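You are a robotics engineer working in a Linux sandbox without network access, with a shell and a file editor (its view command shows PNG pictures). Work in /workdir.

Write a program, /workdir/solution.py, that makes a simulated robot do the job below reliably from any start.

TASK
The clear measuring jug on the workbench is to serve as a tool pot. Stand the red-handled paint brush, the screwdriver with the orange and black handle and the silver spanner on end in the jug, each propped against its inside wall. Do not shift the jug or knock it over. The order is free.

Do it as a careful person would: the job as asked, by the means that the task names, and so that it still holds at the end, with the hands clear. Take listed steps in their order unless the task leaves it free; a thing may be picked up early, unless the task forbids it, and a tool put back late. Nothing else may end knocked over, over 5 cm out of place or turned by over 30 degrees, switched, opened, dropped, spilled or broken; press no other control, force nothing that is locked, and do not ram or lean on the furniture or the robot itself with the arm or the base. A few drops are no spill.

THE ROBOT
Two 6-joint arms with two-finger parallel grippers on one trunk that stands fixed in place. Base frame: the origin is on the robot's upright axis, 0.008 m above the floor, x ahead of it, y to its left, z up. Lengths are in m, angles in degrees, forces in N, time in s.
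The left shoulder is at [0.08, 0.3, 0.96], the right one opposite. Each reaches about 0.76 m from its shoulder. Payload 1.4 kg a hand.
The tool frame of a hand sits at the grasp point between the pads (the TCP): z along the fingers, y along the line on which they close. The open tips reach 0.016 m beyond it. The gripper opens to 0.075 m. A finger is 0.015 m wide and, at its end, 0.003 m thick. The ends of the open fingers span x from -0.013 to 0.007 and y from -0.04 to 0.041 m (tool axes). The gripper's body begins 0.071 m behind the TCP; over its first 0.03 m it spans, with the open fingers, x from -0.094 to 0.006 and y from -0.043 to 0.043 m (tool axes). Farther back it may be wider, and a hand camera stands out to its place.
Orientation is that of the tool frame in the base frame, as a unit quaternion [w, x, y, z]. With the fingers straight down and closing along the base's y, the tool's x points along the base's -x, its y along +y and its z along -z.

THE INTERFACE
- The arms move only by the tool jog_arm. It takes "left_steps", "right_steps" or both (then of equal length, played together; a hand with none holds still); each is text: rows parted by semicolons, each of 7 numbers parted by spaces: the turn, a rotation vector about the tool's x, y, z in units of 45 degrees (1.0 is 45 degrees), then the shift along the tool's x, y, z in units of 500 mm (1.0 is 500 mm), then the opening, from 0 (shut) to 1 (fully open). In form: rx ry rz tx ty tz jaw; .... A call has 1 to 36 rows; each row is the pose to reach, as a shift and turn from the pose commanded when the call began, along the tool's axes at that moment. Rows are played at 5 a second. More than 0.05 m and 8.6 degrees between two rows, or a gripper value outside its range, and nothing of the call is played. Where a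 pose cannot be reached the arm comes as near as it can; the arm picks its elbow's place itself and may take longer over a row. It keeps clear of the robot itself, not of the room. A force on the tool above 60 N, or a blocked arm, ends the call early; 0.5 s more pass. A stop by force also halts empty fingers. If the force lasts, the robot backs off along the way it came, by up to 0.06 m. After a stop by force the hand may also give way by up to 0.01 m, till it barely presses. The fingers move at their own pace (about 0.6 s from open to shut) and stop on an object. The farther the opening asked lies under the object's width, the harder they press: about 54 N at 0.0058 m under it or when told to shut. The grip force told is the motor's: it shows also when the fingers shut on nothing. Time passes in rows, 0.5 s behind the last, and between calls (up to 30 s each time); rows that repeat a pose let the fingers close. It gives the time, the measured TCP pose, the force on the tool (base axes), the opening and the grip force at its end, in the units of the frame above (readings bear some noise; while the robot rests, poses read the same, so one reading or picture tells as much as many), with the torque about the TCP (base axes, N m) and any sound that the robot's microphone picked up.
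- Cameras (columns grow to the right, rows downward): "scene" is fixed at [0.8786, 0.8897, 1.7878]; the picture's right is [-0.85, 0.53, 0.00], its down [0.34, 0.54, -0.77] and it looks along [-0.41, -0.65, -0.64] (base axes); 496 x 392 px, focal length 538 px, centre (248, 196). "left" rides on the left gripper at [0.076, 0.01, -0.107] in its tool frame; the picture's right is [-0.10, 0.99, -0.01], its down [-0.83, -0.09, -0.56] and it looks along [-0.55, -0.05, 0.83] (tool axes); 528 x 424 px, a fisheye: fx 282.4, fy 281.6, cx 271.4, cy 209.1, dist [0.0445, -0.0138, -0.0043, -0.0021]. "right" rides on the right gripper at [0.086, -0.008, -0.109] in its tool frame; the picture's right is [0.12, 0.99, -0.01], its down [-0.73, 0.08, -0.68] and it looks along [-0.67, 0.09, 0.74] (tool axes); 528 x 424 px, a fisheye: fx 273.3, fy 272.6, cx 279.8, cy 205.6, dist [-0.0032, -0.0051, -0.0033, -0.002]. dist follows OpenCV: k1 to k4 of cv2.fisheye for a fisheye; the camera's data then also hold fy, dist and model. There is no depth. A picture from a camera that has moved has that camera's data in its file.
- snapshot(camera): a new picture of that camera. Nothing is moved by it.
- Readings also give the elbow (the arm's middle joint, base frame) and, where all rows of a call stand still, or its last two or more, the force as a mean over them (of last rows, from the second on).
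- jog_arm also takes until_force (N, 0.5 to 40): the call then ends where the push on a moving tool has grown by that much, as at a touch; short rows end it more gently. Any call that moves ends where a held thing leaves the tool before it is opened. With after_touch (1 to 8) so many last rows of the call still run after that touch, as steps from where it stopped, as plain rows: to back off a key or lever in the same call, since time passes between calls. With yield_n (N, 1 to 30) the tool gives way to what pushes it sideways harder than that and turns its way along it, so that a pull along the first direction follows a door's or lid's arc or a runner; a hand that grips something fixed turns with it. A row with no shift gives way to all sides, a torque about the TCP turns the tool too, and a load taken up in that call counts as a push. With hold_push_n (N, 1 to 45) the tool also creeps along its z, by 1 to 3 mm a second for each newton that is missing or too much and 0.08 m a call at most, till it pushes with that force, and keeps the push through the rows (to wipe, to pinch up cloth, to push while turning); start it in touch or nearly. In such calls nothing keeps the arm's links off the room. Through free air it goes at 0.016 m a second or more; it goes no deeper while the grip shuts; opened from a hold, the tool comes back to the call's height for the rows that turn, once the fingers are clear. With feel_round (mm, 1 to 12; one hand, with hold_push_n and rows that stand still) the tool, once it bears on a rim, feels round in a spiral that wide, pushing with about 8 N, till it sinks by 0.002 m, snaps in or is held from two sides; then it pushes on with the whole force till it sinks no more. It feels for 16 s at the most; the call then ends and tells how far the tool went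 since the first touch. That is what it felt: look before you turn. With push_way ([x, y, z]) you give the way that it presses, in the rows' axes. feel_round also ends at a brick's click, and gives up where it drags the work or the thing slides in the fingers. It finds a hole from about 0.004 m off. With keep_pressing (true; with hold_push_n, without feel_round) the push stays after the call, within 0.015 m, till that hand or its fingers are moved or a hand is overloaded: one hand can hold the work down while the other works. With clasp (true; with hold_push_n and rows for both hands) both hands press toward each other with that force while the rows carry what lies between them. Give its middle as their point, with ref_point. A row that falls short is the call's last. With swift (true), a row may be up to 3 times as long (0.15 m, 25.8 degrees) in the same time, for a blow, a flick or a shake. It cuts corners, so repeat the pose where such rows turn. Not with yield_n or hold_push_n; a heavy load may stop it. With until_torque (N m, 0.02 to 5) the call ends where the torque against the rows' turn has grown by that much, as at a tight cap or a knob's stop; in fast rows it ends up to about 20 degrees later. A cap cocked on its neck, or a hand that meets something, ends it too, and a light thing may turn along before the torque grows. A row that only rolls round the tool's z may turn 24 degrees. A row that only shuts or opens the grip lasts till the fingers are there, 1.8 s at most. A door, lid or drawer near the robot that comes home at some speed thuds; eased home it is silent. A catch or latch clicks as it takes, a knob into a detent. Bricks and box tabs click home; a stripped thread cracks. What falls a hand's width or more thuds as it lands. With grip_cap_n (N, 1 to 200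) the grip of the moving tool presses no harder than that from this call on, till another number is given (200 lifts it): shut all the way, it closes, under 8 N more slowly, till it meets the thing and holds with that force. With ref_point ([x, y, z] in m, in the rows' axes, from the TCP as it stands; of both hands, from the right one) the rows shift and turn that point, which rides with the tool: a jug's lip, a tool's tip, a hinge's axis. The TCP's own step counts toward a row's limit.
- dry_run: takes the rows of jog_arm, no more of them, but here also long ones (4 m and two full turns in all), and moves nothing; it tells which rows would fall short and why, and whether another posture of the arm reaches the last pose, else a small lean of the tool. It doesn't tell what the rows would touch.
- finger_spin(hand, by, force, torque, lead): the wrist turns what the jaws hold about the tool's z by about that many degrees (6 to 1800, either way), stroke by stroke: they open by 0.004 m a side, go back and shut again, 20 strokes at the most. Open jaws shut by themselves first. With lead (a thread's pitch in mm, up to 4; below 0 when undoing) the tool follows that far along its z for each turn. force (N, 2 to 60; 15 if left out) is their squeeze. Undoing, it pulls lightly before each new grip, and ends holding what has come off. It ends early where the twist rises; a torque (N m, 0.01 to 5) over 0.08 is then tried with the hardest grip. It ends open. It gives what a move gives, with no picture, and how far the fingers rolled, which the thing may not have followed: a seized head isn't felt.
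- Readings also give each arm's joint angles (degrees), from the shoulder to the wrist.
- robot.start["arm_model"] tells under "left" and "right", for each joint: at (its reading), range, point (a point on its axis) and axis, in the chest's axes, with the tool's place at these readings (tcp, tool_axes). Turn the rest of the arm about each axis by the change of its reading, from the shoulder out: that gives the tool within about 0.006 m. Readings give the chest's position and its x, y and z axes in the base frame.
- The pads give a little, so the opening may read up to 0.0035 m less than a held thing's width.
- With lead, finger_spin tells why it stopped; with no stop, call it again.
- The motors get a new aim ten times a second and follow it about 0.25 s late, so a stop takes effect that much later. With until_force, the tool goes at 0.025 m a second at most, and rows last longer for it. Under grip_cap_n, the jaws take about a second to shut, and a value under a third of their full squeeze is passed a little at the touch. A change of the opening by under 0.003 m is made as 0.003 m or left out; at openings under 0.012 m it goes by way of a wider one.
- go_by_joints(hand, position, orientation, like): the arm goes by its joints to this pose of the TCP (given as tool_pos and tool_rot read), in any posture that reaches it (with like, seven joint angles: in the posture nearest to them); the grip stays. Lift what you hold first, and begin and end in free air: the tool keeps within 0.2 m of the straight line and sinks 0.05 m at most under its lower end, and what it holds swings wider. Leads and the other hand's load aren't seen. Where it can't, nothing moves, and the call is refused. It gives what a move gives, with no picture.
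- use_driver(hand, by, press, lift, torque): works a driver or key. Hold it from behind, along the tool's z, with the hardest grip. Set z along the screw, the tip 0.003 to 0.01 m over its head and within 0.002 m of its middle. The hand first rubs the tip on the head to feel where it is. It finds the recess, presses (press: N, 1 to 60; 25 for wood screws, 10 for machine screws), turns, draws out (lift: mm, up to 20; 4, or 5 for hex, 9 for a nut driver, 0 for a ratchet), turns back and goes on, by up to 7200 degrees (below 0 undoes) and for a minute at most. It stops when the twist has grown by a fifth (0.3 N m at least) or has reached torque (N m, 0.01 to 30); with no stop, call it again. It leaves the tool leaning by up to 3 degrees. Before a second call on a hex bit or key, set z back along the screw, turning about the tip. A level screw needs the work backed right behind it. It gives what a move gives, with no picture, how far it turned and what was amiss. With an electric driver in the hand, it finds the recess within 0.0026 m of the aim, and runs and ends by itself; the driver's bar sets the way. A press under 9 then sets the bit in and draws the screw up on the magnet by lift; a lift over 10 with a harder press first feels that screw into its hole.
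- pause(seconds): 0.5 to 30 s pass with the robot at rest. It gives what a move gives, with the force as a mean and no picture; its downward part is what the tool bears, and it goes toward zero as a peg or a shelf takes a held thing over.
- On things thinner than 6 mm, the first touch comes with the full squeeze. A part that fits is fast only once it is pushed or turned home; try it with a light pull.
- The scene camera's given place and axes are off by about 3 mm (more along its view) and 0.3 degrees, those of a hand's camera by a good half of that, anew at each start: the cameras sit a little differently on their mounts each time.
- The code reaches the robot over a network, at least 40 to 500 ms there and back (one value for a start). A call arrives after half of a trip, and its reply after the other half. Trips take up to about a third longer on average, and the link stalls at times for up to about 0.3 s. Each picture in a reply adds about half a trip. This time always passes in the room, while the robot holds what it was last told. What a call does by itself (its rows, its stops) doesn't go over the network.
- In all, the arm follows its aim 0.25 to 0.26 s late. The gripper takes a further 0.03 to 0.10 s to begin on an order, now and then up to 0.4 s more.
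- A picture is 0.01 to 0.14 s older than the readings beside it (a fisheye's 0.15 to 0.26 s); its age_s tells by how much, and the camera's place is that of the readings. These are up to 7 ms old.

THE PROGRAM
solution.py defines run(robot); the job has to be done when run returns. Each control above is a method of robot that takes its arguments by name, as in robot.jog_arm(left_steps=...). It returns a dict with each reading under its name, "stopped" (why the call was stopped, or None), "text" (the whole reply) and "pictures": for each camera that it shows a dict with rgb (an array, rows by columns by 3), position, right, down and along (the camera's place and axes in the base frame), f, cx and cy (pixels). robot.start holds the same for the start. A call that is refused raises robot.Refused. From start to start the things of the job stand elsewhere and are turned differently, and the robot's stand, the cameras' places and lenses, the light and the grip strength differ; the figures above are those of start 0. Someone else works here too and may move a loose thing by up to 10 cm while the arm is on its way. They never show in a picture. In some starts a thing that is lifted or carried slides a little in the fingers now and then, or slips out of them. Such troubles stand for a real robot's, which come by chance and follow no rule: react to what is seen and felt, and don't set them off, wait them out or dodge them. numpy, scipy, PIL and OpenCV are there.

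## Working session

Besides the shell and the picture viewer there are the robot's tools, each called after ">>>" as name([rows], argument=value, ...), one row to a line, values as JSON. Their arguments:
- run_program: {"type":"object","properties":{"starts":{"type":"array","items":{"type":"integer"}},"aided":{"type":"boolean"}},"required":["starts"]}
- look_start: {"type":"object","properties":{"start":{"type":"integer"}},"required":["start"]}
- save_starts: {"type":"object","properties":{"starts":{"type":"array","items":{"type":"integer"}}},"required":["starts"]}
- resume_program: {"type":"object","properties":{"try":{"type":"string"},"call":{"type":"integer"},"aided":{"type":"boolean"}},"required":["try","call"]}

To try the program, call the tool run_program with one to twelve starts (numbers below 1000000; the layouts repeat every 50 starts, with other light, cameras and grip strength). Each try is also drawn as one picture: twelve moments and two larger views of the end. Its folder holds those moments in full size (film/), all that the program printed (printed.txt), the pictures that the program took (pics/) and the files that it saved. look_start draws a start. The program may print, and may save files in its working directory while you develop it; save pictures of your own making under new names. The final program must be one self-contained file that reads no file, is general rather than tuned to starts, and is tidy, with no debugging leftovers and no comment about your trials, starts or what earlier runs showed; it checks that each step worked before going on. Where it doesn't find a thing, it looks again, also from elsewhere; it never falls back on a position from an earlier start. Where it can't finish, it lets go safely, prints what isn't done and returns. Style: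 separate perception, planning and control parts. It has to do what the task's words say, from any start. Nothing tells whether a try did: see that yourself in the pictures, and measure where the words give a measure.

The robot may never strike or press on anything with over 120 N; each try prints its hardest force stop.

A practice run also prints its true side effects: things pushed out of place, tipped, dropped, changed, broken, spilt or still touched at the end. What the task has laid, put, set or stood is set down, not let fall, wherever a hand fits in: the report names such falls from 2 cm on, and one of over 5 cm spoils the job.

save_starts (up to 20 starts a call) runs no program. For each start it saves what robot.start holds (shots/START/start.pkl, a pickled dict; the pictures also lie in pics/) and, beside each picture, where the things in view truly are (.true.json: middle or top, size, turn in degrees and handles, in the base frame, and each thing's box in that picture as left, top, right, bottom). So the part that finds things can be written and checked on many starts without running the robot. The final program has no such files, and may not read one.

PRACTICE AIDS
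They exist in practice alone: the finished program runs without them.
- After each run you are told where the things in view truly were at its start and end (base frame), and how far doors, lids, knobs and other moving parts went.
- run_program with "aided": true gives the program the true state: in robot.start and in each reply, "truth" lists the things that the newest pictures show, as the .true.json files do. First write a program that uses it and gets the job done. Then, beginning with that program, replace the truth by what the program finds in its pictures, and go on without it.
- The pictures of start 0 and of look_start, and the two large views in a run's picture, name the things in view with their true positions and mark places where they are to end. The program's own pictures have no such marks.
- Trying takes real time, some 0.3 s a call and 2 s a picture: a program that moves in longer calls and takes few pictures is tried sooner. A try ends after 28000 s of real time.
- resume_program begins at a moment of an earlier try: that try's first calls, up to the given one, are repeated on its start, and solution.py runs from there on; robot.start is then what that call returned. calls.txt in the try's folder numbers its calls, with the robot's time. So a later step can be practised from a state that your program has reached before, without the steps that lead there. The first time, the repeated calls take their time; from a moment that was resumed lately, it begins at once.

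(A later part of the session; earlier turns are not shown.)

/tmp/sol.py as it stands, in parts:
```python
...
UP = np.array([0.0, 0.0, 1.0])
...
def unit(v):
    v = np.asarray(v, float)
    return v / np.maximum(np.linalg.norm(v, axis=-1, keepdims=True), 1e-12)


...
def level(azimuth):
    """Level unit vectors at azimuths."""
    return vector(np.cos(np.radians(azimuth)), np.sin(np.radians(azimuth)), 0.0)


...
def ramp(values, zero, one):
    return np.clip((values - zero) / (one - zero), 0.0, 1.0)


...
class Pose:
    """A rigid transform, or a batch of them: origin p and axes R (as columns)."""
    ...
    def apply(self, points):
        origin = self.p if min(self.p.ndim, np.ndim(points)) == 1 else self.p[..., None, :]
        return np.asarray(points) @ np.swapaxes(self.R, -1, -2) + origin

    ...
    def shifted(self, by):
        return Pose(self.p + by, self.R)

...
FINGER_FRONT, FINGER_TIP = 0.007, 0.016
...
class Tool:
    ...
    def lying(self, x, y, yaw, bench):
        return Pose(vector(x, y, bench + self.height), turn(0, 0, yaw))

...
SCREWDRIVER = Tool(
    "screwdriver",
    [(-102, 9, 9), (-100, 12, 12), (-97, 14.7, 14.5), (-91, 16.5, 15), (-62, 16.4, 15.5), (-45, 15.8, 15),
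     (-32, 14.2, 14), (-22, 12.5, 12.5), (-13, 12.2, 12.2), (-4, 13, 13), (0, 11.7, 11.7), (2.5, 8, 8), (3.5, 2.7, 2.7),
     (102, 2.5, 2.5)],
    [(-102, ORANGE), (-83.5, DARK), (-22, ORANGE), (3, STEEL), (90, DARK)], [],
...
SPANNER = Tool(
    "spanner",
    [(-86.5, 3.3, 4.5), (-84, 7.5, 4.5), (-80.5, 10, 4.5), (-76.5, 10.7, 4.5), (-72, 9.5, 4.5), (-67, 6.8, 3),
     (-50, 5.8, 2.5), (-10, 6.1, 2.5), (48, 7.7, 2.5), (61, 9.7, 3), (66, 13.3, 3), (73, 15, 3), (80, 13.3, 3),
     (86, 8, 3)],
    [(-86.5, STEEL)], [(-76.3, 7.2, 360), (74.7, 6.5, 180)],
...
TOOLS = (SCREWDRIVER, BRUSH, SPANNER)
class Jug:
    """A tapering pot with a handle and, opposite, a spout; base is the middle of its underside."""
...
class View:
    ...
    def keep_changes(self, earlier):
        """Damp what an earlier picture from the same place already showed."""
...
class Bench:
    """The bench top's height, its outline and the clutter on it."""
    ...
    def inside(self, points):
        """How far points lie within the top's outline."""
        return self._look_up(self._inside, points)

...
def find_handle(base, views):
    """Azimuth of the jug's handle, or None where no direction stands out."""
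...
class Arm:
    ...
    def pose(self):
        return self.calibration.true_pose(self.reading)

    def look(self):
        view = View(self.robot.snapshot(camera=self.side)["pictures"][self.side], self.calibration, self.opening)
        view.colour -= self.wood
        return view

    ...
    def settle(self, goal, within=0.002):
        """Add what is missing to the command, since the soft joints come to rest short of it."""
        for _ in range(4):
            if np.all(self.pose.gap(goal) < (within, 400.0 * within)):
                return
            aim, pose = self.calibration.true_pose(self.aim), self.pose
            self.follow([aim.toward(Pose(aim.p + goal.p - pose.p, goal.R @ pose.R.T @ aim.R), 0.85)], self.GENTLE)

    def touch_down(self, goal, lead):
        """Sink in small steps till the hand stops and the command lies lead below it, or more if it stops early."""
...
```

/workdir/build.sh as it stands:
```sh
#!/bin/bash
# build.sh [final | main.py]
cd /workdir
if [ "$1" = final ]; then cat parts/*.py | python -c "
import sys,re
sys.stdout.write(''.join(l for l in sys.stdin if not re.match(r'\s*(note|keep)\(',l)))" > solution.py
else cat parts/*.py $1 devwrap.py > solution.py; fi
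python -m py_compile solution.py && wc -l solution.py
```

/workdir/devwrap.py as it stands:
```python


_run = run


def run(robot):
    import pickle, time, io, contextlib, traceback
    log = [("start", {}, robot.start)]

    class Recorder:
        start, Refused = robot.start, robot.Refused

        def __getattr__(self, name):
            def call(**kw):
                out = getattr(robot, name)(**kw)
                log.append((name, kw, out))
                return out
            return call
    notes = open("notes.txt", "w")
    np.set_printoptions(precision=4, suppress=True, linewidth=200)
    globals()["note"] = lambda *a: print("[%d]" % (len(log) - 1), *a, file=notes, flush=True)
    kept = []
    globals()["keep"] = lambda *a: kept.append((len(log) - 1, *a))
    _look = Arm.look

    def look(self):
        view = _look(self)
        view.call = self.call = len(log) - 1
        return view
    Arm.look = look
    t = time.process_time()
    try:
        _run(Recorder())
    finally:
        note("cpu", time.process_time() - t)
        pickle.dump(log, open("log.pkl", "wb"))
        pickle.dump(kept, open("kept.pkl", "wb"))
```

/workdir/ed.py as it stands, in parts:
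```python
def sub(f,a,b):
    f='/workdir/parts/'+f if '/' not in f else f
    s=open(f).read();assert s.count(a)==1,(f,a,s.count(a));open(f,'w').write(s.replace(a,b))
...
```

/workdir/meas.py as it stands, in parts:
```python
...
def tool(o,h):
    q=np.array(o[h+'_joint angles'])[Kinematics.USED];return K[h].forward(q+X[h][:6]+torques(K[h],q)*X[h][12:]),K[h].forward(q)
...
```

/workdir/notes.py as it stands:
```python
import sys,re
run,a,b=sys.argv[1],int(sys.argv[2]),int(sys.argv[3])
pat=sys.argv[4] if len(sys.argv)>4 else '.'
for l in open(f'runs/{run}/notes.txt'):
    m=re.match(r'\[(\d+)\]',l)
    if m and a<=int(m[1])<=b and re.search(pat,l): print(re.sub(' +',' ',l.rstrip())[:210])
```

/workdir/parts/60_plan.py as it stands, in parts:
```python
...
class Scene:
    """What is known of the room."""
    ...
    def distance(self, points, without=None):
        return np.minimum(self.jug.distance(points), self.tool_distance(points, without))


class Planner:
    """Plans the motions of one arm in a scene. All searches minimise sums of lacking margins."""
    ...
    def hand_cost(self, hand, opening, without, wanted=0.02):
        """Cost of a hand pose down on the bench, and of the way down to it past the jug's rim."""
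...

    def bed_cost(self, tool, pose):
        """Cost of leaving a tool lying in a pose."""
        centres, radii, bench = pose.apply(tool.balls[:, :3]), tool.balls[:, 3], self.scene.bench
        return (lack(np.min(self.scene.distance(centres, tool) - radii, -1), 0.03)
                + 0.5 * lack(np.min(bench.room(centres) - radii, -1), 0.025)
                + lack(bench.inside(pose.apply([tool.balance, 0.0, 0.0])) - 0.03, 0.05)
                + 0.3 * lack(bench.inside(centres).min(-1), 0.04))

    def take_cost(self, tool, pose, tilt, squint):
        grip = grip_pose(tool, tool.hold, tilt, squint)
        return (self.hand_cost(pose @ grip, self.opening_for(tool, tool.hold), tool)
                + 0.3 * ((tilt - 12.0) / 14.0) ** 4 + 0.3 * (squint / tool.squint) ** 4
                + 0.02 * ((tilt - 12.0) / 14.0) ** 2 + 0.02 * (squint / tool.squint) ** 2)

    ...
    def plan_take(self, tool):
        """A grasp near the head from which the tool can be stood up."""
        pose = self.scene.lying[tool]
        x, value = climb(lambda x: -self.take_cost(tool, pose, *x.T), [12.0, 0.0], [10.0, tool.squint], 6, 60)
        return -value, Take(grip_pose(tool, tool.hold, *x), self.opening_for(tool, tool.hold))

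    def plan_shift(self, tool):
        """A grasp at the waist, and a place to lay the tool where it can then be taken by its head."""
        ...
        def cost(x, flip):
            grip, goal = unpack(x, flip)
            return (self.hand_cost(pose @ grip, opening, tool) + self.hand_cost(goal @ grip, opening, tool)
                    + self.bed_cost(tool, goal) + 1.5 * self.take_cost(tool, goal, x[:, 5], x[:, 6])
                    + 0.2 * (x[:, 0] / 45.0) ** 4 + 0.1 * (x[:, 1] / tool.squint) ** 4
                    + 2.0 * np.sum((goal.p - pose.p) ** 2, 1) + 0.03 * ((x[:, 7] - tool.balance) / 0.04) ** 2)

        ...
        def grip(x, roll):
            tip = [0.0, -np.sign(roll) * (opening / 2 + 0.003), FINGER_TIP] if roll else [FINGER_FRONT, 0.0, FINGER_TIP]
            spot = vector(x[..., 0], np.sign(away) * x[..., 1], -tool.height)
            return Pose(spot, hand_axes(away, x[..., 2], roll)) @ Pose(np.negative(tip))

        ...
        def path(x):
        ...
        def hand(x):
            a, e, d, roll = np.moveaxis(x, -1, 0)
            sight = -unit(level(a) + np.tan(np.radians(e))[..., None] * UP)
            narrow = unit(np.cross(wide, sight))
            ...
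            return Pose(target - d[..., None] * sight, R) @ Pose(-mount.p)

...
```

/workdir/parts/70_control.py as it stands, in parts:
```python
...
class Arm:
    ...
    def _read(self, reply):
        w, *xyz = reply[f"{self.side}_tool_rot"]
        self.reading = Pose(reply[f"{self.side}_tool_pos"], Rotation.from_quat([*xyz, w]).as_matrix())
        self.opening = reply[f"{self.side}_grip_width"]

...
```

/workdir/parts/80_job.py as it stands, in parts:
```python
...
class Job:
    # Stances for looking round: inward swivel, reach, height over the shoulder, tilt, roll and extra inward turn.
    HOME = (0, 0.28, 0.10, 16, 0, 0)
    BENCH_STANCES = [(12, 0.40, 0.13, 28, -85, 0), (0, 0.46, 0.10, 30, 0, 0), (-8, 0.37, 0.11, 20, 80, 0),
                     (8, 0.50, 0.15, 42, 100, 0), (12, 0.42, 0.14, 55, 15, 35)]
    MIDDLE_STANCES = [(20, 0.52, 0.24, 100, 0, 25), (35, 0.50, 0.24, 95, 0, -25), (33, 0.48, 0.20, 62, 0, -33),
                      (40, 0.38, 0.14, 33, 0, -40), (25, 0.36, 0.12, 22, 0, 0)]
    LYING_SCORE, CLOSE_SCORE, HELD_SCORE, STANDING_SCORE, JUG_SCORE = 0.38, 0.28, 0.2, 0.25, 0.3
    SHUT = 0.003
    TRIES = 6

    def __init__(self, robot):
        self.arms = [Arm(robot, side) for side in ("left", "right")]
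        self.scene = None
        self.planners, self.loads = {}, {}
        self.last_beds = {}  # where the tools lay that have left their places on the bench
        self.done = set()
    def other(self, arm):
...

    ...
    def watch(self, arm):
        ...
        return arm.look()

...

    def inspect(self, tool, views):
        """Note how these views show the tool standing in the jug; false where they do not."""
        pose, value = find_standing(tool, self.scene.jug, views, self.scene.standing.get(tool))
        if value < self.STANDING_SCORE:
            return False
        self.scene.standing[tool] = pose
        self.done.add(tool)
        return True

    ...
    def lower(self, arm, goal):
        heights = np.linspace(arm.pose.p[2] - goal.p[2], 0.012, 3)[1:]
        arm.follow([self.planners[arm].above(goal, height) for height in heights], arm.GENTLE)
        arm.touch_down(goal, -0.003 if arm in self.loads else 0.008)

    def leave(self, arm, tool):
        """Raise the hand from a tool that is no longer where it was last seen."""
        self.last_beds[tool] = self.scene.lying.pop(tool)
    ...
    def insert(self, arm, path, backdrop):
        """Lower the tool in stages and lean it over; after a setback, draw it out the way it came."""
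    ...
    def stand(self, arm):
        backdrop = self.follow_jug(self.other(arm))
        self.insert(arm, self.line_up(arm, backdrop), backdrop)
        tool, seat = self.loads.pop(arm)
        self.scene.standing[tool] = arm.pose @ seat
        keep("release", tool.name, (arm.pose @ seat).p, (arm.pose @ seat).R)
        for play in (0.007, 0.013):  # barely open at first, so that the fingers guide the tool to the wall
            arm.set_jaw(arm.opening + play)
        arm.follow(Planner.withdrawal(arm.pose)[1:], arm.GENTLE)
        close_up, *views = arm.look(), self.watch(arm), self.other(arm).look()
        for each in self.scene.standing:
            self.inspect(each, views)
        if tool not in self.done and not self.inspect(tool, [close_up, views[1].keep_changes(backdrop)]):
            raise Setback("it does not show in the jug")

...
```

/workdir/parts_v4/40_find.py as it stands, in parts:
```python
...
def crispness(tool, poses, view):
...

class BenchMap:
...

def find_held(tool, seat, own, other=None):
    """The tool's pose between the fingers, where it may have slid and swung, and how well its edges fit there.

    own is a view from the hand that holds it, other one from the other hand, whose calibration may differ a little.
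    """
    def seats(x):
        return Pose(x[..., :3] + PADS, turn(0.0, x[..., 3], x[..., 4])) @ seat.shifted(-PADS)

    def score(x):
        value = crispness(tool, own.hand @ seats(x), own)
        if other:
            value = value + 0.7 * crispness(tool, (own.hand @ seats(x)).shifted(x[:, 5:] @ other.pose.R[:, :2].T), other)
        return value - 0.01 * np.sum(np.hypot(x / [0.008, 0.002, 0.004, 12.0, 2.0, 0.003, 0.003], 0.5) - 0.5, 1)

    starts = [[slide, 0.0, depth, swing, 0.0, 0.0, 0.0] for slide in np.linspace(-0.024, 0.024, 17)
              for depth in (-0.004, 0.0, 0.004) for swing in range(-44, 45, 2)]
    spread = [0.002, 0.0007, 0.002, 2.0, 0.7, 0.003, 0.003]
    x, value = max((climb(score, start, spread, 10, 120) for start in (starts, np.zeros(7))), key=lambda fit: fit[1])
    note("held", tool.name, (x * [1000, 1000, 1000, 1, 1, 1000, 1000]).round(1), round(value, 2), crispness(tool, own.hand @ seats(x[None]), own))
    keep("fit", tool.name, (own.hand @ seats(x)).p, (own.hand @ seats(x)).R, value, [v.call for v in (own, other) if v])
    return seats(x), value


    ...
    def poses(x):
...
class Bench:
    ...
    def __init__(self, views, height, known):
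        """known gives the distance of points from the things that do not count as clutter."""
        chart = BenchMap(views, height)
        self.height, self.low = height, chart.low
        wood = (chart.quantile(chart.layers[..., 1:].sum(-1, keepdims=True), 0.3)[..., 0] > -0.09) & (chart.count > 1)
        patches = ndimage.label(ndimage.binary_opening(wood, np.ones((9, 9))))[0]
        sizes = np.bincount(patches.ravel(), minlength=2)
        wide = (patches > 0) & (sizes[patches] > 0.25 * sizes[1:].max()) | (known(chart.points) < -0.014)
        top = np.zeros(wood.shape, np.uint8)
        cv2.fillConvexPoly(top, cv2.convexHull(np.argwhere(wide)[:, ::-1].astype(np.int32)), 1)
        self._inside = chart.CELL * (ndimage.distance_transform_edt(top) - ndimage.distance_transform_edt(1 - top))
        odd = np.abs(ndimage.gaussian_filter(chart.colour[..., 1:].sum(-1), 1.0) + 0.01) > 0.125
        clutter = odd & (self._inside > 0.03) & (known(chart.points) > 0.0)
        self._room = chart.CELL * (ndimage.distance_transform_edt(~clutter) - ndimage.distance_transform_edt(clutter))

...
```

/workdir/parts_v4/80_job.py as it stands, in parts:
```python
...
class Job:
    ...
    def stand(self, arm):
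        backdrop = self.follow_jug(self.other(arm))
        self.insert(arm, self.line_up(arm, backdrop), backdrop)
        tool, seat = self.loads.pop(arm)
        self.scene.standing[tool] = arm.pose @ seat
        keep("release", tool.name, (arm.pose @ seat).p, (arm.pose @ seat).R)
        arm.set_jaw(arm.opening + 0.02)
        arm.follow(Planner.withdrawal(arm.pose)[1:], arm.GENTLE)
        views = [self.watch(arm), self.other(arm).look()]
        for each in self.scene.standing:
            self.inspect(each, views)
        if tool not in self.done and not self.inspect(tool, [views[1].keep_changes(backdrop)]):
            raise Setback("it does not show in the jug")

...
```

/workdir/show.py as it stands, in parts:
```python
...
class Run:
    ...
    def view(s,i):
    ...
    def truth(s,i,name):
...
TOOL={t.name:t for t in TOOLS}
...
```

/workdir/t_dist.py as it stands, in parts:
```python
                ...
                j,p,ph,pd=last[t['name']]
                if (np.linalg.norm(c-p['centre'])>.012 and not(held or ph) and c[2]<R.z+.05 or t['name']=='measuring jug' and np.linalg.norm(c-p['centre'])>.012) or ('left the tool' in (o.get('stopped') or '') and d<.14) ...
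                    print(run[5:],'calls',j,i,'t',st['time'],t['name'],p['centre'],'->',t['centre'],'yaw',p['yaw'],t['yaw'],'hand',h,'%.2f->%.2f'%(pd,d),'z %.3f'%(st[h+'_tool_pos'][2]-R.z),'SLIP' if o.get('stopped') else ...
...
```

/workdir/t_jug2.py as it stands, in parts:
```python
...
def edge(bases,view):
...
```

```bash
cd /workdir && export OMP_NUM_THREADS=1; python notes.py 016_start29 46 70 | cut -c1-150; python t_touch2.py '016_start29' pick | cut -c1-200;  python show.py 016_start29 '[51,53,68]' 0.55; python - <<'EOF'
from show import *
R=Run('runs/016_start29');print(R.z)
for i in (56,60,64,67,69,70):
    o=R.L[i][2];print(i,o['right_joint angles'],R.truth(i,'screwdriver'),o['right_grip_force'],o['right_moment'])
EOF
```

```text
[47] right 6 [ 0.3423 -0.2994 1.0598] lag [-2.2 -0.8 0.3] F [1.7, 0.1, 2.4] w 0.0027
[48] calibrate 5637 1727 1629
[48] jug [(array([ 0.576, -0.003]), 0.6), (array([0.48 , 0.389]), 0.01), (array([0.776, 0.179]), 0.07), (array([ 0.559, -0.101]), -0.04)]
[48] find screwdriver [ 0.4729 -0.2144 0.8727] -86.0 [0.82 0.24 0.06 0.08]
[48] find paint brush [ 0.6127 -0.2458 0.8657] -91.2 [0.92 0.05 0.03 0.04]
[48] find spanner [0.5586 0.2223 0.8617] 157.4 [0.7 0.51 0.15 0.12 0.07 0.06 0.03 0.01]
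[48] handle 32.0 0.3451199494591055 0.23208850252535917
[48] route [0. 0. 0. 0. 0. 0. 0. 0. 0. 0. 0. 0.] (array([0.1019]), array([0.]))
[49] left 19 [0.399 0.0874 1.087 ] lag [ 0.2 -0.9 0.7] F [4.1, -3.4, 3.1] w 0.0034
[50] jug [(array([ 0.574, -0.002]), 0.79), (array([0.503, 0.037]), 0.19), (array([0.46 , 0.044]), 0.04), (array([0.684, 0.086]), 0.09), (array([ 0.574
[50] jug moved [-1.9 1.6 0. ] 0.79
[50] plan right Take 0.3
[50] plan left Take 9.28
[50] route [0. 0. 0. 0. 0. 0. 0. 0. 0. 0. 0. 0.] (array([0.0259]), array([0.0129]))
[51] right 14 [ 0.4639 -0.1431 0.9377] lag [2.3 1.6 0.9] F [-6.7, -5.2, -1.9] w 0.0612
[52] sight screwdriver 0.68 [-1.2 1.4] 0.7
[53] right 4 [ 0.4671 -0.1404 0.9263] lag [-0.4 0.2 -4.8] F [-0.1, -0.4, 1.6] w 0.0612
[54] sight screwdriver 0.69 [-0.1 -0.6] 0.0
[55] right 5 [ 0.4663 -0.1408 0.8958] lag [-0.3 0.6 -5.3] F [0.2, -0.1, 1.0] w 0.0612
[56] right 2 [ 0.4652 -0.1412 0.8881] lag [ 0.6 1.5 -3.8] F [-1.1, -0.1, 1.1] w 0.0612
[57] right 1 [ 0.4671 -0.1407 0.8855] lag [-1.4 1. -6.2] F [-0.9, 0.0, 2.8] w 0.0612
[58] right 1 [ 0.4659 -0.1406 0.8827] lag [-0.2 0.9 -6.4] F [-0.1, -0.3, 1.0] w 0.0612
[59] right 1 [ 0.466 -0.1405 0.8789] lag [-0.3 0.7 -5.6] F [0.5, 0.1, 0.5] w 0.0612
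[60] right 1 [ 0.4662 -0.1403 0.8757] lag [-0.5 0.5 -5.4] F [1.1, -0.6, 1.6] w 0.0612
[61] right 1 [ 0.4665 -0.1401 0.8729] lag [-0.9 0.3 -5.6] F [-0.6, -0.8, 2.1] w 0.0612
[62] right 1 [ 0.4668 -0.1402 0.8691] lag [-1.2 0.4 -4.8] F [-0.6, -0.2, 1.3] w 0.0612
[63] right 1 [ 0.466 -0.1404 0.8664] lag [-0.4 0.6 -5.1] F [-0.7, 0.4, 2.1] w 0.0612
[64] right 1 [ 0.4663 -0.14 0.8649] lag [-0.7 0.2 -6.6] F [-0.4, 0.2, 3.1] w 0.0609
[65] right 1 [ 0.4664 -0.1402 0.8647] lag [-0.8 0.4 -9.4] F [0.4, 1.0, 4.5] w 0.0609
[66] right 1 [ 0.4669 -0.1406 0.8644] lag [ -1.3 0.8 -12.1] F [-0.4, 0.5, 4.8] w 0.0609
[67] right 1 [ 0.4669 -0.1407 0.8646] lag [-1.3 0.9 -9.3] F [-1.9, -0.6, 4.0] w 0.0609
[67] touch [ 7. 4.2 0.4 -2.8 -5.6 -9.4 -12.1 -13.6 -13.8 -14.1] off [-0.1 3.1 13.6]
[68] sight screwdriver 0.48 [-0.1 0.3] 0.8
[69] right 3 [ 0.4667 -0.1407 0.8645] lag [-1.1 0.9 -9.2] F [-4.5, -1.9, 2.1] w 0.0592
[70] right 3 [ 0.4657 -0.141 0.8653] lag [ -0.1 1.2 -10. ] F [-2.0, -1.1, -0.3] w 0.0612
[70] SETBACK screwdriver the fingers missed it
== 016_start29
[125] pick 12/-6 3/-3 3/-6 3/-8 3/-11 3/-8 | 2 w22
[148] pick 12/-2 11/-6 6/-5 1/-3 1/-5 1/-8 1/-5 | 0 w26
[174] pick 10/2 5/2 2/2 1/0 1/-3 1/-6 1/-9 1/-6 | 0 w31
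[229] pick 4/8 1/6 1/3 1/0 1/-3 0/-5 0/-8 1/-6 | 0 w13
[261] pick 10/-0 4/2 1/1 1/-2 1/-5 1/-8 1/-11 1/-8 | 1 w18
[287] pick 10/-2 2/0 1/-2 1/-4 1/-7 1/-10 1/-7 | 1 w13
[316] pick 11/-6 6/-6 4/-7 2/-8 1/-10 1/-12 1/-15 1/-12 | 0 w18
[373] pick 10/0 8/1 4/0 0/1 -2/0 -5/0 -8/0 -11/0 -14/0 -16/-1 | -16 w58
0.8572205653028623
56 [30.8, 30.0, 0.0, 90.0, 46.2, 101.2, -63.0] {'name': 'cross screwdriver', 'centre': [0.476, -0.216, 0.875], 'size': [0.204, 0.034, 0.031], 'yaw': -84.0, 'tilt': 0, 'foot_top_z': [0.86, 0.891], 'handles': [[0.47, -0.16, 0.875]]} 0.2 [0.01, 0.02, -0.03]
60 [30.9, 30.9, 0.0, 91.6, 43.4, 101.2, -63.0] {'name': 'cross screwdriver', 'centre': [0.476, -0.216, 0.875], 'size': [0.204, 0.034, 0.031], 'yaw': -84.0, 'tilt': 0, 'foot_top_z': [0.86, 0.891], 'handles': [[0.47, -0.16, 0.875]]} 0.0 [-0.02, 0.06, -0.01]
64 [30.9, 31.7, 0.0, 92.9, 41.2, 101.2, -63.0] {'name': 'cross screwdriver', 'centre': [0.476, -0.216, 0.875], 'size': [0.204, 0.034, 0.031], 'yaw': -84.0, 'tilt': 0, 'foot_top_z': [0.86, 0.891], 'handles': [[0.47, -0.16, 0.875]]} 0.1 [0.12, 0.01, 0.02]
67 [30.9, 31.8, 0.0, 93.1, 40.9, 101.7, -63.0] {'name': 'cross screwdriver', 'centre': [0.476, -0.216, 0.875], 'size': [0.204, 0.034, 0.031], 'yaw': -84.0, 'tilt': 0, 'foot_top_z': [0.86, 0.891], 'handles': [[0.47, -0.16, 0.875]]} 0.1 [0.08, -0.11, 0.03]
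69 [31.0, 31.8, 0.0, 93.1, 40.9, 101.9, -62.8] {'name': 'cross screwdriver', 'centre': [0.476, -0.216, 0.875], 'size': [0.204, 0.034, 0.031], 'yaw': -84.0, 'tilt': 0, 'foot_top_z': [0.86, 0.891], 'handles': [[0.47, -0.16, 0.875]]} 57.9 [0.29, -1.14, 0.27]
70 [31.1, 31.7, 0.0, 93.0, 41.2, 101.9, -62.7] {'name': 'cross screwdriver', 'centre': [0.476, -0.216, 0.875], 'size': [0.204, 0.034, 0.031], 'yaw': -84.0, 'tilt': 0, 'foot_top_z': [0.86, 0.891], 'handles': [[0.47, -0.16, 0.875]]} 0.1 [0.04, -0.01, -0.01]
```

View /workdir/pics/a.png

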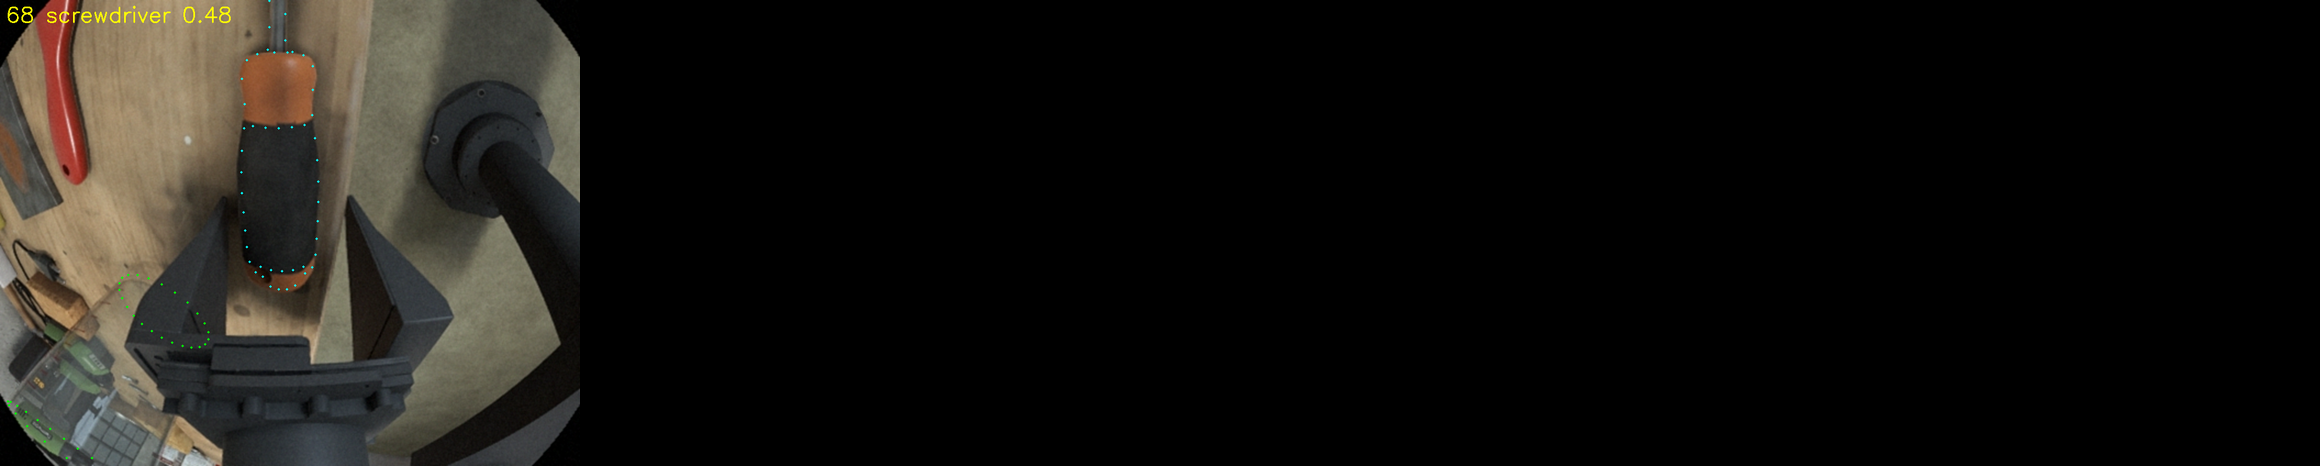

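```bash
cd /workdir && export OMP_NUM_THREADS=1; cat > /tmp/e6.py <<'EOF'
import sys; sys.path.insert(0,'/workdir')
from ed import *
sub('60_plan.py','''    def bed_cost(self''','''    def grip_cost(self, hand, opening, tool):
        """Cost of a grasp; a finger at the bench's edge should be the higher one, or it would shut on the edge."""
        tips = hand.apply([[0.0, side * opening / 2, FINGER_TIP] for side in (-1, 1)])
        hooked = ramp(self.scene.bench.inside(tips), 0.02, 0.008) * ramp((tips - tips[..., ::-1, :])[..., 2], 0.003, 0.0)
        return self.hand_cost(hand, opening, tool) + 0.5 * hooked.max(-1)

    def bed_cost(self''')
sub('60_plan.py','return (self.hand_cost(pose @ grip, self.opening_for','return (self.grip_cost(pose @ grip, self.opening_for')
sub('60_plan.py','return (self.hand_cost(pose @ grip, opening, tool) + self','return (self.grip_cost(pose @ grip, opening, tool) + self')
sub('80_job.py','''        arm.touch_down(goal, -0.003 if arm in self.loads else 0.008)
''','''        arm.touch_down(goal, -0.003 if arm in self.loads else 0.008)
        if arm.pose.p[2] < goal.p[2] - 0.005 and self.scene.bench.inside(goal.p) < 0.05:
            arm.settle(goal.shifted(0.004 * UP))  # the lower finger has gone down past the bench's edge
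''')
EOF
python /tmp/e6.py; cat > t_edge2.py <<'EOF'
from show import *
from multiprocessing import Pool
def scene(R):
    n=[k[0] for k in R.K if k[1]=='cal'][-1];V=[R.view(i) for i in range(n+1) if R.L[i][0]=='snapshot']
    ly={TOOL[k[2]]:Pose(k[3],k[4]) for k in [k for k in R.K if k[1]=='fit'][:3]};b=R.jug.base
    known=lambda p:np.min([np.linalg.norm(p-b,axis=-1)-.08]+[t.distance(q,p)-t.height-.012 for t,q in ly.items()],0)
    return Scene(Bench(V,R.z,known),Jug(b,find_handle(b,V)),ly)
def one(run):
    R=Run(run);sc=scene(R);T={}
    for n,kw,o in R.L[:48]:
        for t in o.get('truth',[]): T[t['name']]=t
    d=[t for n,t in T.items() if 'workbench drawer' in n and t.get('handles')];out=run
    if d:
        d=d[0];h=np.array(d['handles'][0]);u=unit((np.array(d['centre'])-h)*[1,1,0]);w=np.cross(UP,u);h=h-w*(h@w)
        out+=' edge %s'%np.round([1000*sc.bench.inside(h+.08*u+y*w) for y in (-.4,-.2,0,.2,.4)])
    for t in TOOLS:
        pl=Planner(R.C['left' if t is SPANNER else 'right'],sc);c,p=pl.plan_take(t)
        out+=' | %s in %.0f c%.2f sq%.0f'%(t.name[:2],1000*sc.bench.inside((sc.lying[t]@p.grip).p),c,np.degrees(np.arcsin(p.grip.R[2,1])))
        if c>.35 and t is SCREWDRIVER: out+=' shift %.2f'%pl.plan_shift(t)[0]
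    return out
if __name__=='__main__':
    for r in Pool(2).map(one,sorted(glob.glob('runs/'+sys.argv[1]))): print(r)
EOF
python t_edge2.py '01[56]_*'; grep -n "standing spanner" runs/016_start34/notes.txt | head -2; python show.py 016_start34 "[$(grep 'standing spanner' runs/016_start34/notes.txt | head -1 | sed 's/^\[\([0-9]*\)\].*/\1/')]" 0.42
```

```text
runs/015_start12 | sc in 32 c0.05 sq3 | pa in 221 c0.22 sq2 | sp in 92 c0.00 sq-1
runs/015_start16 edge [120. 118. 118. 118. 115.] | sc in 110 c3.90 sq-16 shift 0.00 | pa in 115 c0.00 sq0 | sp in 70 c40.21 sq9
runs/015_start20 edge [118. 119. 116. 113. 113.] | sc in 73 c0.00 sq0 | pa in 206 c3.11 sq-10 | sp in 124 c0.00 sq0
runs/015_start22 edge [ 60. 138. 135. 130. 125.] | sc in 80 c0.00 sq0 | pa in 183 c0.29 sq9 | sp in 108 c45.95 sq10
runs/015_start23 edge [117. 126. 126. 122. 118.] | sc in 42 c9.33 sq37 shift 0.00 | pa in 175 c1.17 sq11 | sp in 175 c7.08 sq-8
runs/015_start24 edge [120. 139. 132. 125. 118.] | sc in 30 c0.00 sq3 | pa in 259 c1.92 sq-14 | sp in 105 c8.73 sq-4
runs/015_start25 | sc in 100 c0.01 sq0 | pa in 120 c0.47 sq5 | sp in 207 c0.14 sq-1
runs/015_start26 edge [ 22. 116. 115. 115. 114.] | sc in 49 c0.01 sq-5 | pa in 154 c0.40 sq6 | sp in 103 c0.03 sq1
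runs/016_start22 edge [ 70. 138. 135. 132. 128.] | sc in 82 c0.00 sq0 | pa in 188 c0.28 sq9 | sp in 108 c45.82 sq9
runs/016_start24 edge [122. 139. 132. 122. 115.] | sc in 30 c0.00 sq3 | pa in 259 c1.94 sq-14 | sp in 103 c9.24 sq-4
runs/016_start28 edge [111. 113. 113. 110.  65.] | sc in 38 c0.00 sq-3 | pa in 179 c1.07 sq-13 | sp in 90 c0.00 sq0
runs/016_start29 edge [117. 133. 148. 132. 118.] | sc in 45 c0.30 sq-17 | pa in 186 c3.36 sq-16 | sp in 210 c12.73 sq6
runs/016_start30 edge [ 74. 118. 120. 118. 115.] | sc in 38 c0.29 sq3 | pa in 202 c11.83 sq-18 | sp in 62 c2.02 sq4
runs/016_start31 edge [110. 110. 110. 110. 112.] | sc in 65 c0.03 sq-9 | pa in 158 c0.07 sq6 | sp in 190 c1.00 sq-5
runs/016_start32 edge [ 69. 112. 113.  98.  61.] | sc in 30 c0.00 sq3 | pa in 141 c0.78 sq-5 | sp in 169 c0.04 sq-1
runs/016_start34 edge [108. 112. 112. 112. 112.] | sc in 85 c0.00 sq0 | pa in 198 c3.11 sq-7 | sp in 60 c42.77 sq9
340:[289] standing spanner [ -0.025  -0.001  -0.06   -0.006 183.74    0.001] [0.13 0.12 0.1  0.14 0.11]
341:[289] standing spanner [ -0.01    0.025  -0.025   0.044 105.359  -0.001] [0.23 0.19 0.23 0.19 0.22]
```

View /workdir/pics/a.png

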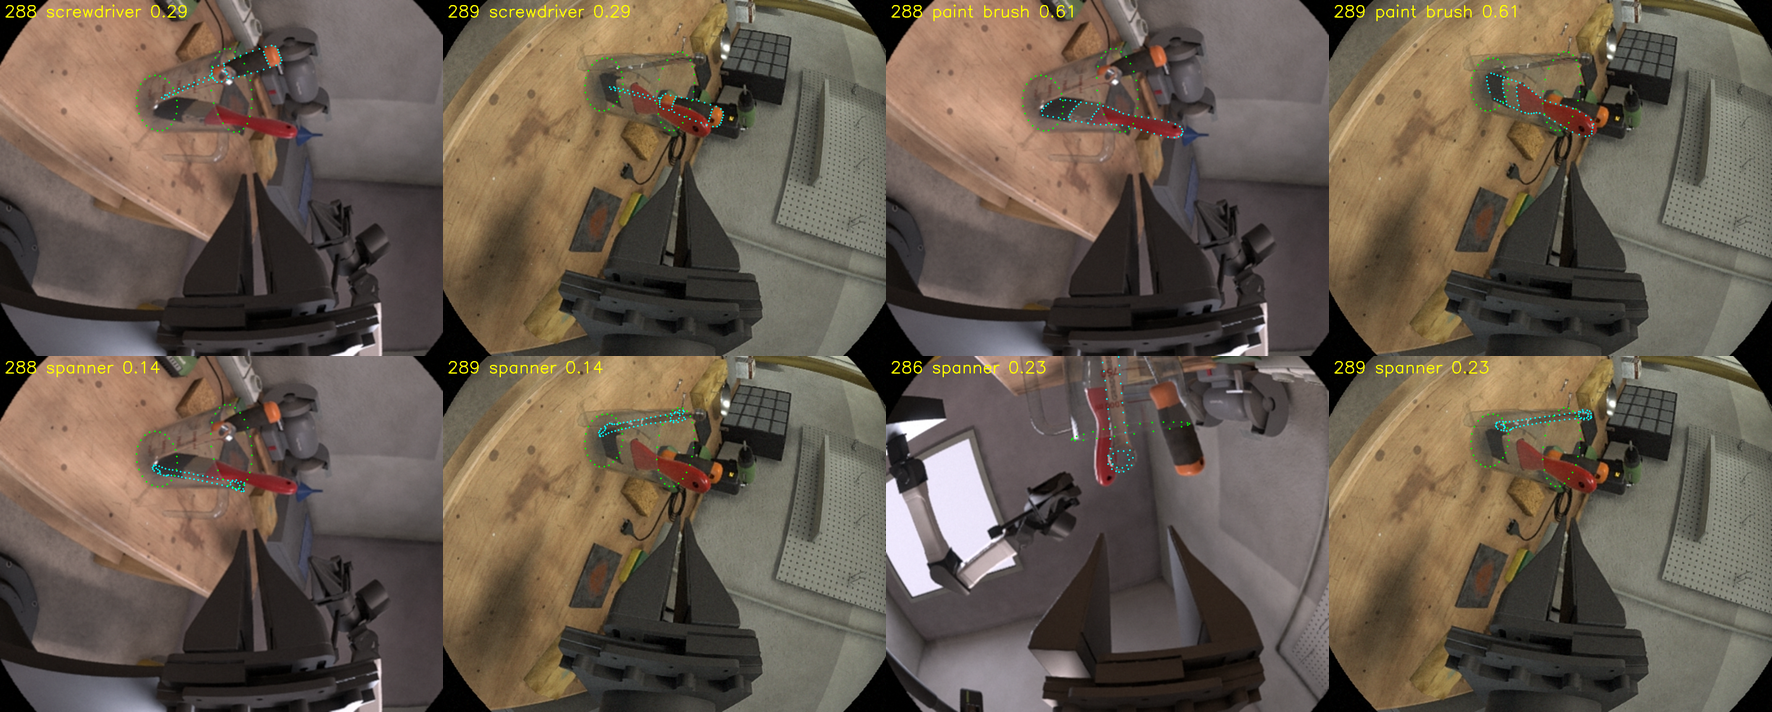

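```bash
cd /workdir && export OMP_NUM_THREADS=1; cat > /tmp/e7.py <<'EOF'
import sys; sys.path.insert(0,'/workdir')
from ed import *
sub('80_job.py','''        close_up, *views = arm.look(), self.watch(arm), self.other(arm).look()
''','''        views = [self.watch(arm), self.other(arm).look()]
''')
sub('80_job.py','[close_up, views[1].keep_changes(backdrop)])','[views[1].keep_changes(backdrop)], self.CHANGE_SCORE)')
sub('80_job.py','''    LYING_SCORE, CLOSE_SCORE, HELD_SCORE, STANDING_SCORE, JUG_SCORE = 0.38, 0.28, 0.2, 0.25, 0.3
''','''    # The least scores at which a fit to the pictures is believed.
    LYING_SCORE, CLOSE_SCORE, HELD_SCORE, STANDING_SCORE, CHANGE_SCORE, JUG_SCORE = 0.38, 0.28, 0.2, 0.25, 0.16, 0.3
''')
sub('80_job.py','def inspect(self, tool, views):','def inspect(self, tool, views, least=STANDING_SCORE):')
sub('80_job.py','if value < self.STANDING_SCORE:','if value < least:')
sub('40_find.py','keepdims=True), 0.3)','keepdims=True), 0.1)')
EOF
python /tmp/e7.py; python t_edge2.py '01[56]_*' | cut -c1-140
```

```text
runs/015_start12 | sc in 30 c0.05 sq3 | pa in 182 c0.22 sq2 | sp in 80 c0.00 sq-1
runs/015_start16 edge [114. 113. 113. 114. 113.] | sc in 105 c3.90 sq-16 shift 0.00 | pa in 115 c0.00 sq0 | sp in 66 c40.21 sq9
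runs/015_start20 edge [115. 115. 113. 111. 111.] | sc in 70 c0.00 sq0 | pa in 203 c3.11 sq-10 | sp in 121 c0.00 sq0
runs/015_start22 edge [ 49. 115. 119. 122. 122.] | sc in 59 c0.00 sq0 | pa in 164 c0.29 sq9 | sp in 103 c45.95 sq10
runs/015_start23 edge [117. 126. 126. 122. 118.] | sc in 42 c9.33 sq37 shift 0.00 | pa in 175 c1.17 sq11 | sp in 175 c7.08 sq-8
runs/015_start24 edge [119. 139. 132. 125. 118.] | sc in 30 c0.00 sq3 | pa in 259 c1.92 sq-14 | sp in 105 c8.73 sq-4
runs/015_start25 | sc in 98 c0.01 sq0 | pa in 117 c0.47 sq5 | sp in 204 c0.14 sq-1
runs/015_start26 edge [ 22. 114. 114. 113. 113.] | sc in 48 c0.01 sq-5 | pa in 152 c0.40 sq6 | sp in 103 c0.03 sq1
runs/016_start22 edge [ 42. 118. 122. 125. 125.] | sc in 62 c0.00 sq0 | pa in 157 c0.28 sq9 | sp in 105 c45.82 sq9
runs/016_start24 edge [121. 139. 132. 122. 115.] | sc in 30 c0.00 sq3 | pa in 258 c1.94 sq-14 | sp in 103 c9.24 sq-4
runs/016_start28 edge [ 95. 111. 112. 110.  32.] | sc in 35 c0.00 sq-3 | pa in 178 c1.07 sq-13 | sp in 59 c0.00 sq0
runs/016_start29 edge [100. 115. 115. 115. 112.] | sc in 25 c0.80 sq-17 shift 0.01 | pa in 168 c3.36 sq-16 | sp in 190 c12.73 sq6
runs/016_start30 edge [ 64. 112. 112. 110. 110.] | sc in 32 c0.29 sq3 | pa in 195 c11.83 sq-18 | sp in 55 c2.02 sq4
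runs/016_start31 edge [109. 110. 110. 109. 112.] | sc in 65 c0.03 sq-9 | pa in 156 c0.07 sq6 | sp in 190 c1.00 sq-5
runs/016_start32 edge [ 60. 110. 100.  88.  58.] | sc in 29 c0.00 sq3 | pa in 140 c0.78 sq-5 | sp in 158 c0.04 sq-1
runs/016_start34 edge [108. 110. 112. 112. 112.] | sc in 85 c0.00 sq0 | pa in 198 c3.11 sq-7 | sp in 60 c42.77 sq9
```

```bash
cd /workdir && export OMP_NUM_THREADS=1; grep -h -B2 "left the tool" runs/016_start3[024]/notes.txt | grep -v SETBACK | cut -c1-130 | head -40; python - <<'EOF'
from tl import *
for run in sorted(glob.glob('runs/01[456]_*')):
    R=Run(run)
    for i,(n,kw,o) in enumerate(R.L):
        if o.get('stopped') and 'left the tool' in o['stopped']:
            side='left' if 'left_steps' in kw else 'right';p=R.L[i-1][2]
            best=None
            for t in TOOLS:
                a=[R.truth(j,t.name) for j in range(i-3,i) if R.truth(j,t.name)];b=[R.truth(j,t.name) for j in range(i+1,i+8) if R.truth(j,t.name)]
                if a and b and np.linalg.norm(np.subtract(a[-1]['centre'],o[side+'_tool_pos']))<.12: print(run[5:],i,t.name[:3],'w',p.get(side+'_grip_width'),'z',o[side+'_tool_pos'][2],o['stopped'][11:18],(1000*np.subtract(b[-1]['centre'],a[-1]['centre'])).round(),b[-1]['yaw']-a[-1]['yaw'],b[-1]['tilt'])
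EOF
```

```text
[196] left 10 [0.5074 0.2577 0.9312] lag [ 0.1 -0.  -0.2] F [-10.6, 0.1, -3.9] w 0.0126 
[196] route [-4. -4. -1. -4.  1.  2.  2.  2.  1.  1. -2. -1.] (array([0.0341]), array([0.0094]))
[197] left 28 [0.5021 0.293  0.9517] lag [  2.4 -26.4 -20.5] F [0.0, -0.7, 0.3] w 0.0 stopped in row 13 (left hand): the held thin
--
[217] sight spanner 0.85 [0.1 0.3] 0.0
[218] left 3 [0.5067 0.2873 0.8708] lag [-0.8 -0.1 -7.8] F [5.6, -0.7, 3.6] w 0.0126 
[219] left 10 [0.5046 0.2868 0.901 ] lag [-1.9  0.6 29.7] F [-0.3, -0.9, 0.3] w 0.0 stopped in row 6 (left hand): the held thing l
--
[207] stand spanner [ -0.014   0.013  -0.008   0.011  -0.052   0.082 123.188 113.446] [0.   0.   0.   0.   0.24 0.   0.   0.  ] [0
[207] route [ -3. -12.  -2.   9.  -9.   0.   5.  -1.   3.  -1.   1.  -6.] (array([0.042]), array([0.0178]))
[208] left 25 [0.4684 0.1677 1.0165] lag [-64.9 -98.2 201.9] F [-0.1, 0.7, -1.9] w 0.0 stopped in row 6 (left hand): the held thin
--
[261] sight spanner 0.68 [0.  0.4] 0.0
[262] left 3 [0.4653 0.3461 0.8825] lag [ 1.1 -1.5 -9.2] F [3.5, 2.6, 6.4] w 0.018 
[263] left 10 [0.4634 0.3459 0.9069] lag [ 1.3 -0.  35.9] F [0.2, 0.3, -0.5] w 0.0 stopped in row 6 (left hand): the held thing le
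--
[201] left 10 [0.4799 0.1615 0.92  ] lag [ 0.4 -0.2  9. ] F [-2.2, 0.2, -3.0] w 0.0134 
[201] route [ -7. -11.   9.  -8.  -3.   3.   1.  -2.  -1.   0.  -5.  -6.] (array([0.0271]), array([0.0401]))
[202] left 15 [0.48   0.1616 0.9229] lag [11.4  9.7  4.5] F [-0.6, 0.0, 0.2] w 0.0 stopped in row 1 (left hand): the held thing le
014_start12 221 spa w 0.018 z 0.9233 row 10  [  7. -11.   0.] -3.0 1Traceback (most recent call last):
  File "<stdin>", line 9, in <module>
  File "/workdir/show.py", line 15, in truth
    for t in s.L[i][2].get('truth',[]):
             ~~~^^^
IndexError: list index out of range
```

```bash
cd /workdir && ./build.sh final && awk 'length>120 {print FILENAME": "FNR": "length": "$0}' solution.py; python -m pyflakes solution.py 2>&1 | head; ./build.sh
```

```text
1634 solution.py
solution.py: 700: 121:             value = value + 0.7 * crispness(tool, (own.hand @ seats(x)).shifted(x[:, 5:] @ other.pose.R[:, :2].T), other)
solution.py: 723: 122:     starts = np.array([[*foot, *(0.055 - tool.height) * level(a)[:2], a, 0.0] for a in range(0, 360, 6) for foot in feet])
solution.py: 948: 121:         hooked = ramp(self.scene.bench.inside(tips), 0.02, 0.008) * ramp((tips - tips[..., ::-1, :])[..., 2], 0.003, 0.0)
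python3.13: No module named pyflakes
1692 solution.py
```

```bash
cd /workdir && cat > /tmp/e8.py <<'EOF'
import sys; sys.path.insert(0,'/workdir')
from ed import *
sub('40_find.py','''        value = crispness(tool, own.hand @ seats(x), own)
        if other:
            value = value + 0.7 * crispness(tool, (own.hand @ seats(x)).shifted(x[:, 5:] @ other.pose.R[:, :2].T), other)
        return value - 0.01 * np.sum(np.hypot(x / [0.008, 0.002, 0.004, 12.0, 2.0, 0.003, 0.003], 0.5) - 0.5, 1)
''','''        poses = own.hand @ seats(x)
        return (crispness(tool, poses, own)
                + 0.7 * crispness(tool, poses.shifted(x[:, 5:] @ other.pose.R[:, :2].T), other)
                - 0.01 * np.sum(np.hypot(x / [0.008, 0.002, 0.004, 12.0, 2.0, 0.003, 0.003], 0.5) - 0.5, 1))
''')
sub('40_find.py','def find_held(tool, seat, own, other=None):','def find_held(tool, seat, own, other):')
sub('40_find.py','''    starts = np.array([[*foot, *(0.055 - tool.height) * level(a)[:2], a, 0.0] for a in range(0, 360, 6) for foot in feet])
''','''    starts = np.array([[*foot, *(0.055 - tool.height) * level(azimuth)[:2], azimuth, 0.0]
                       for azimuth in range(0, 360, 6) for foot in feet])
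''')
sub('60_plan.py','''        hooked = ramp(self.scene.bench.inside(tips), 0.02, 0.008) * ramp((tips - tips[..., ::-1, :])[..., 2], 0.003, 0.0)
''','''        hooked = ramp(self.scene.bench.inside(tips), 0.02, 0.008) * ramp(tips[..., 2] - tips[..., ::-1, 2], 0.003, 0.0)
''')
EOF
python /tmp/e8.py; ./build.sh
```

```text
1693 solution.py
```

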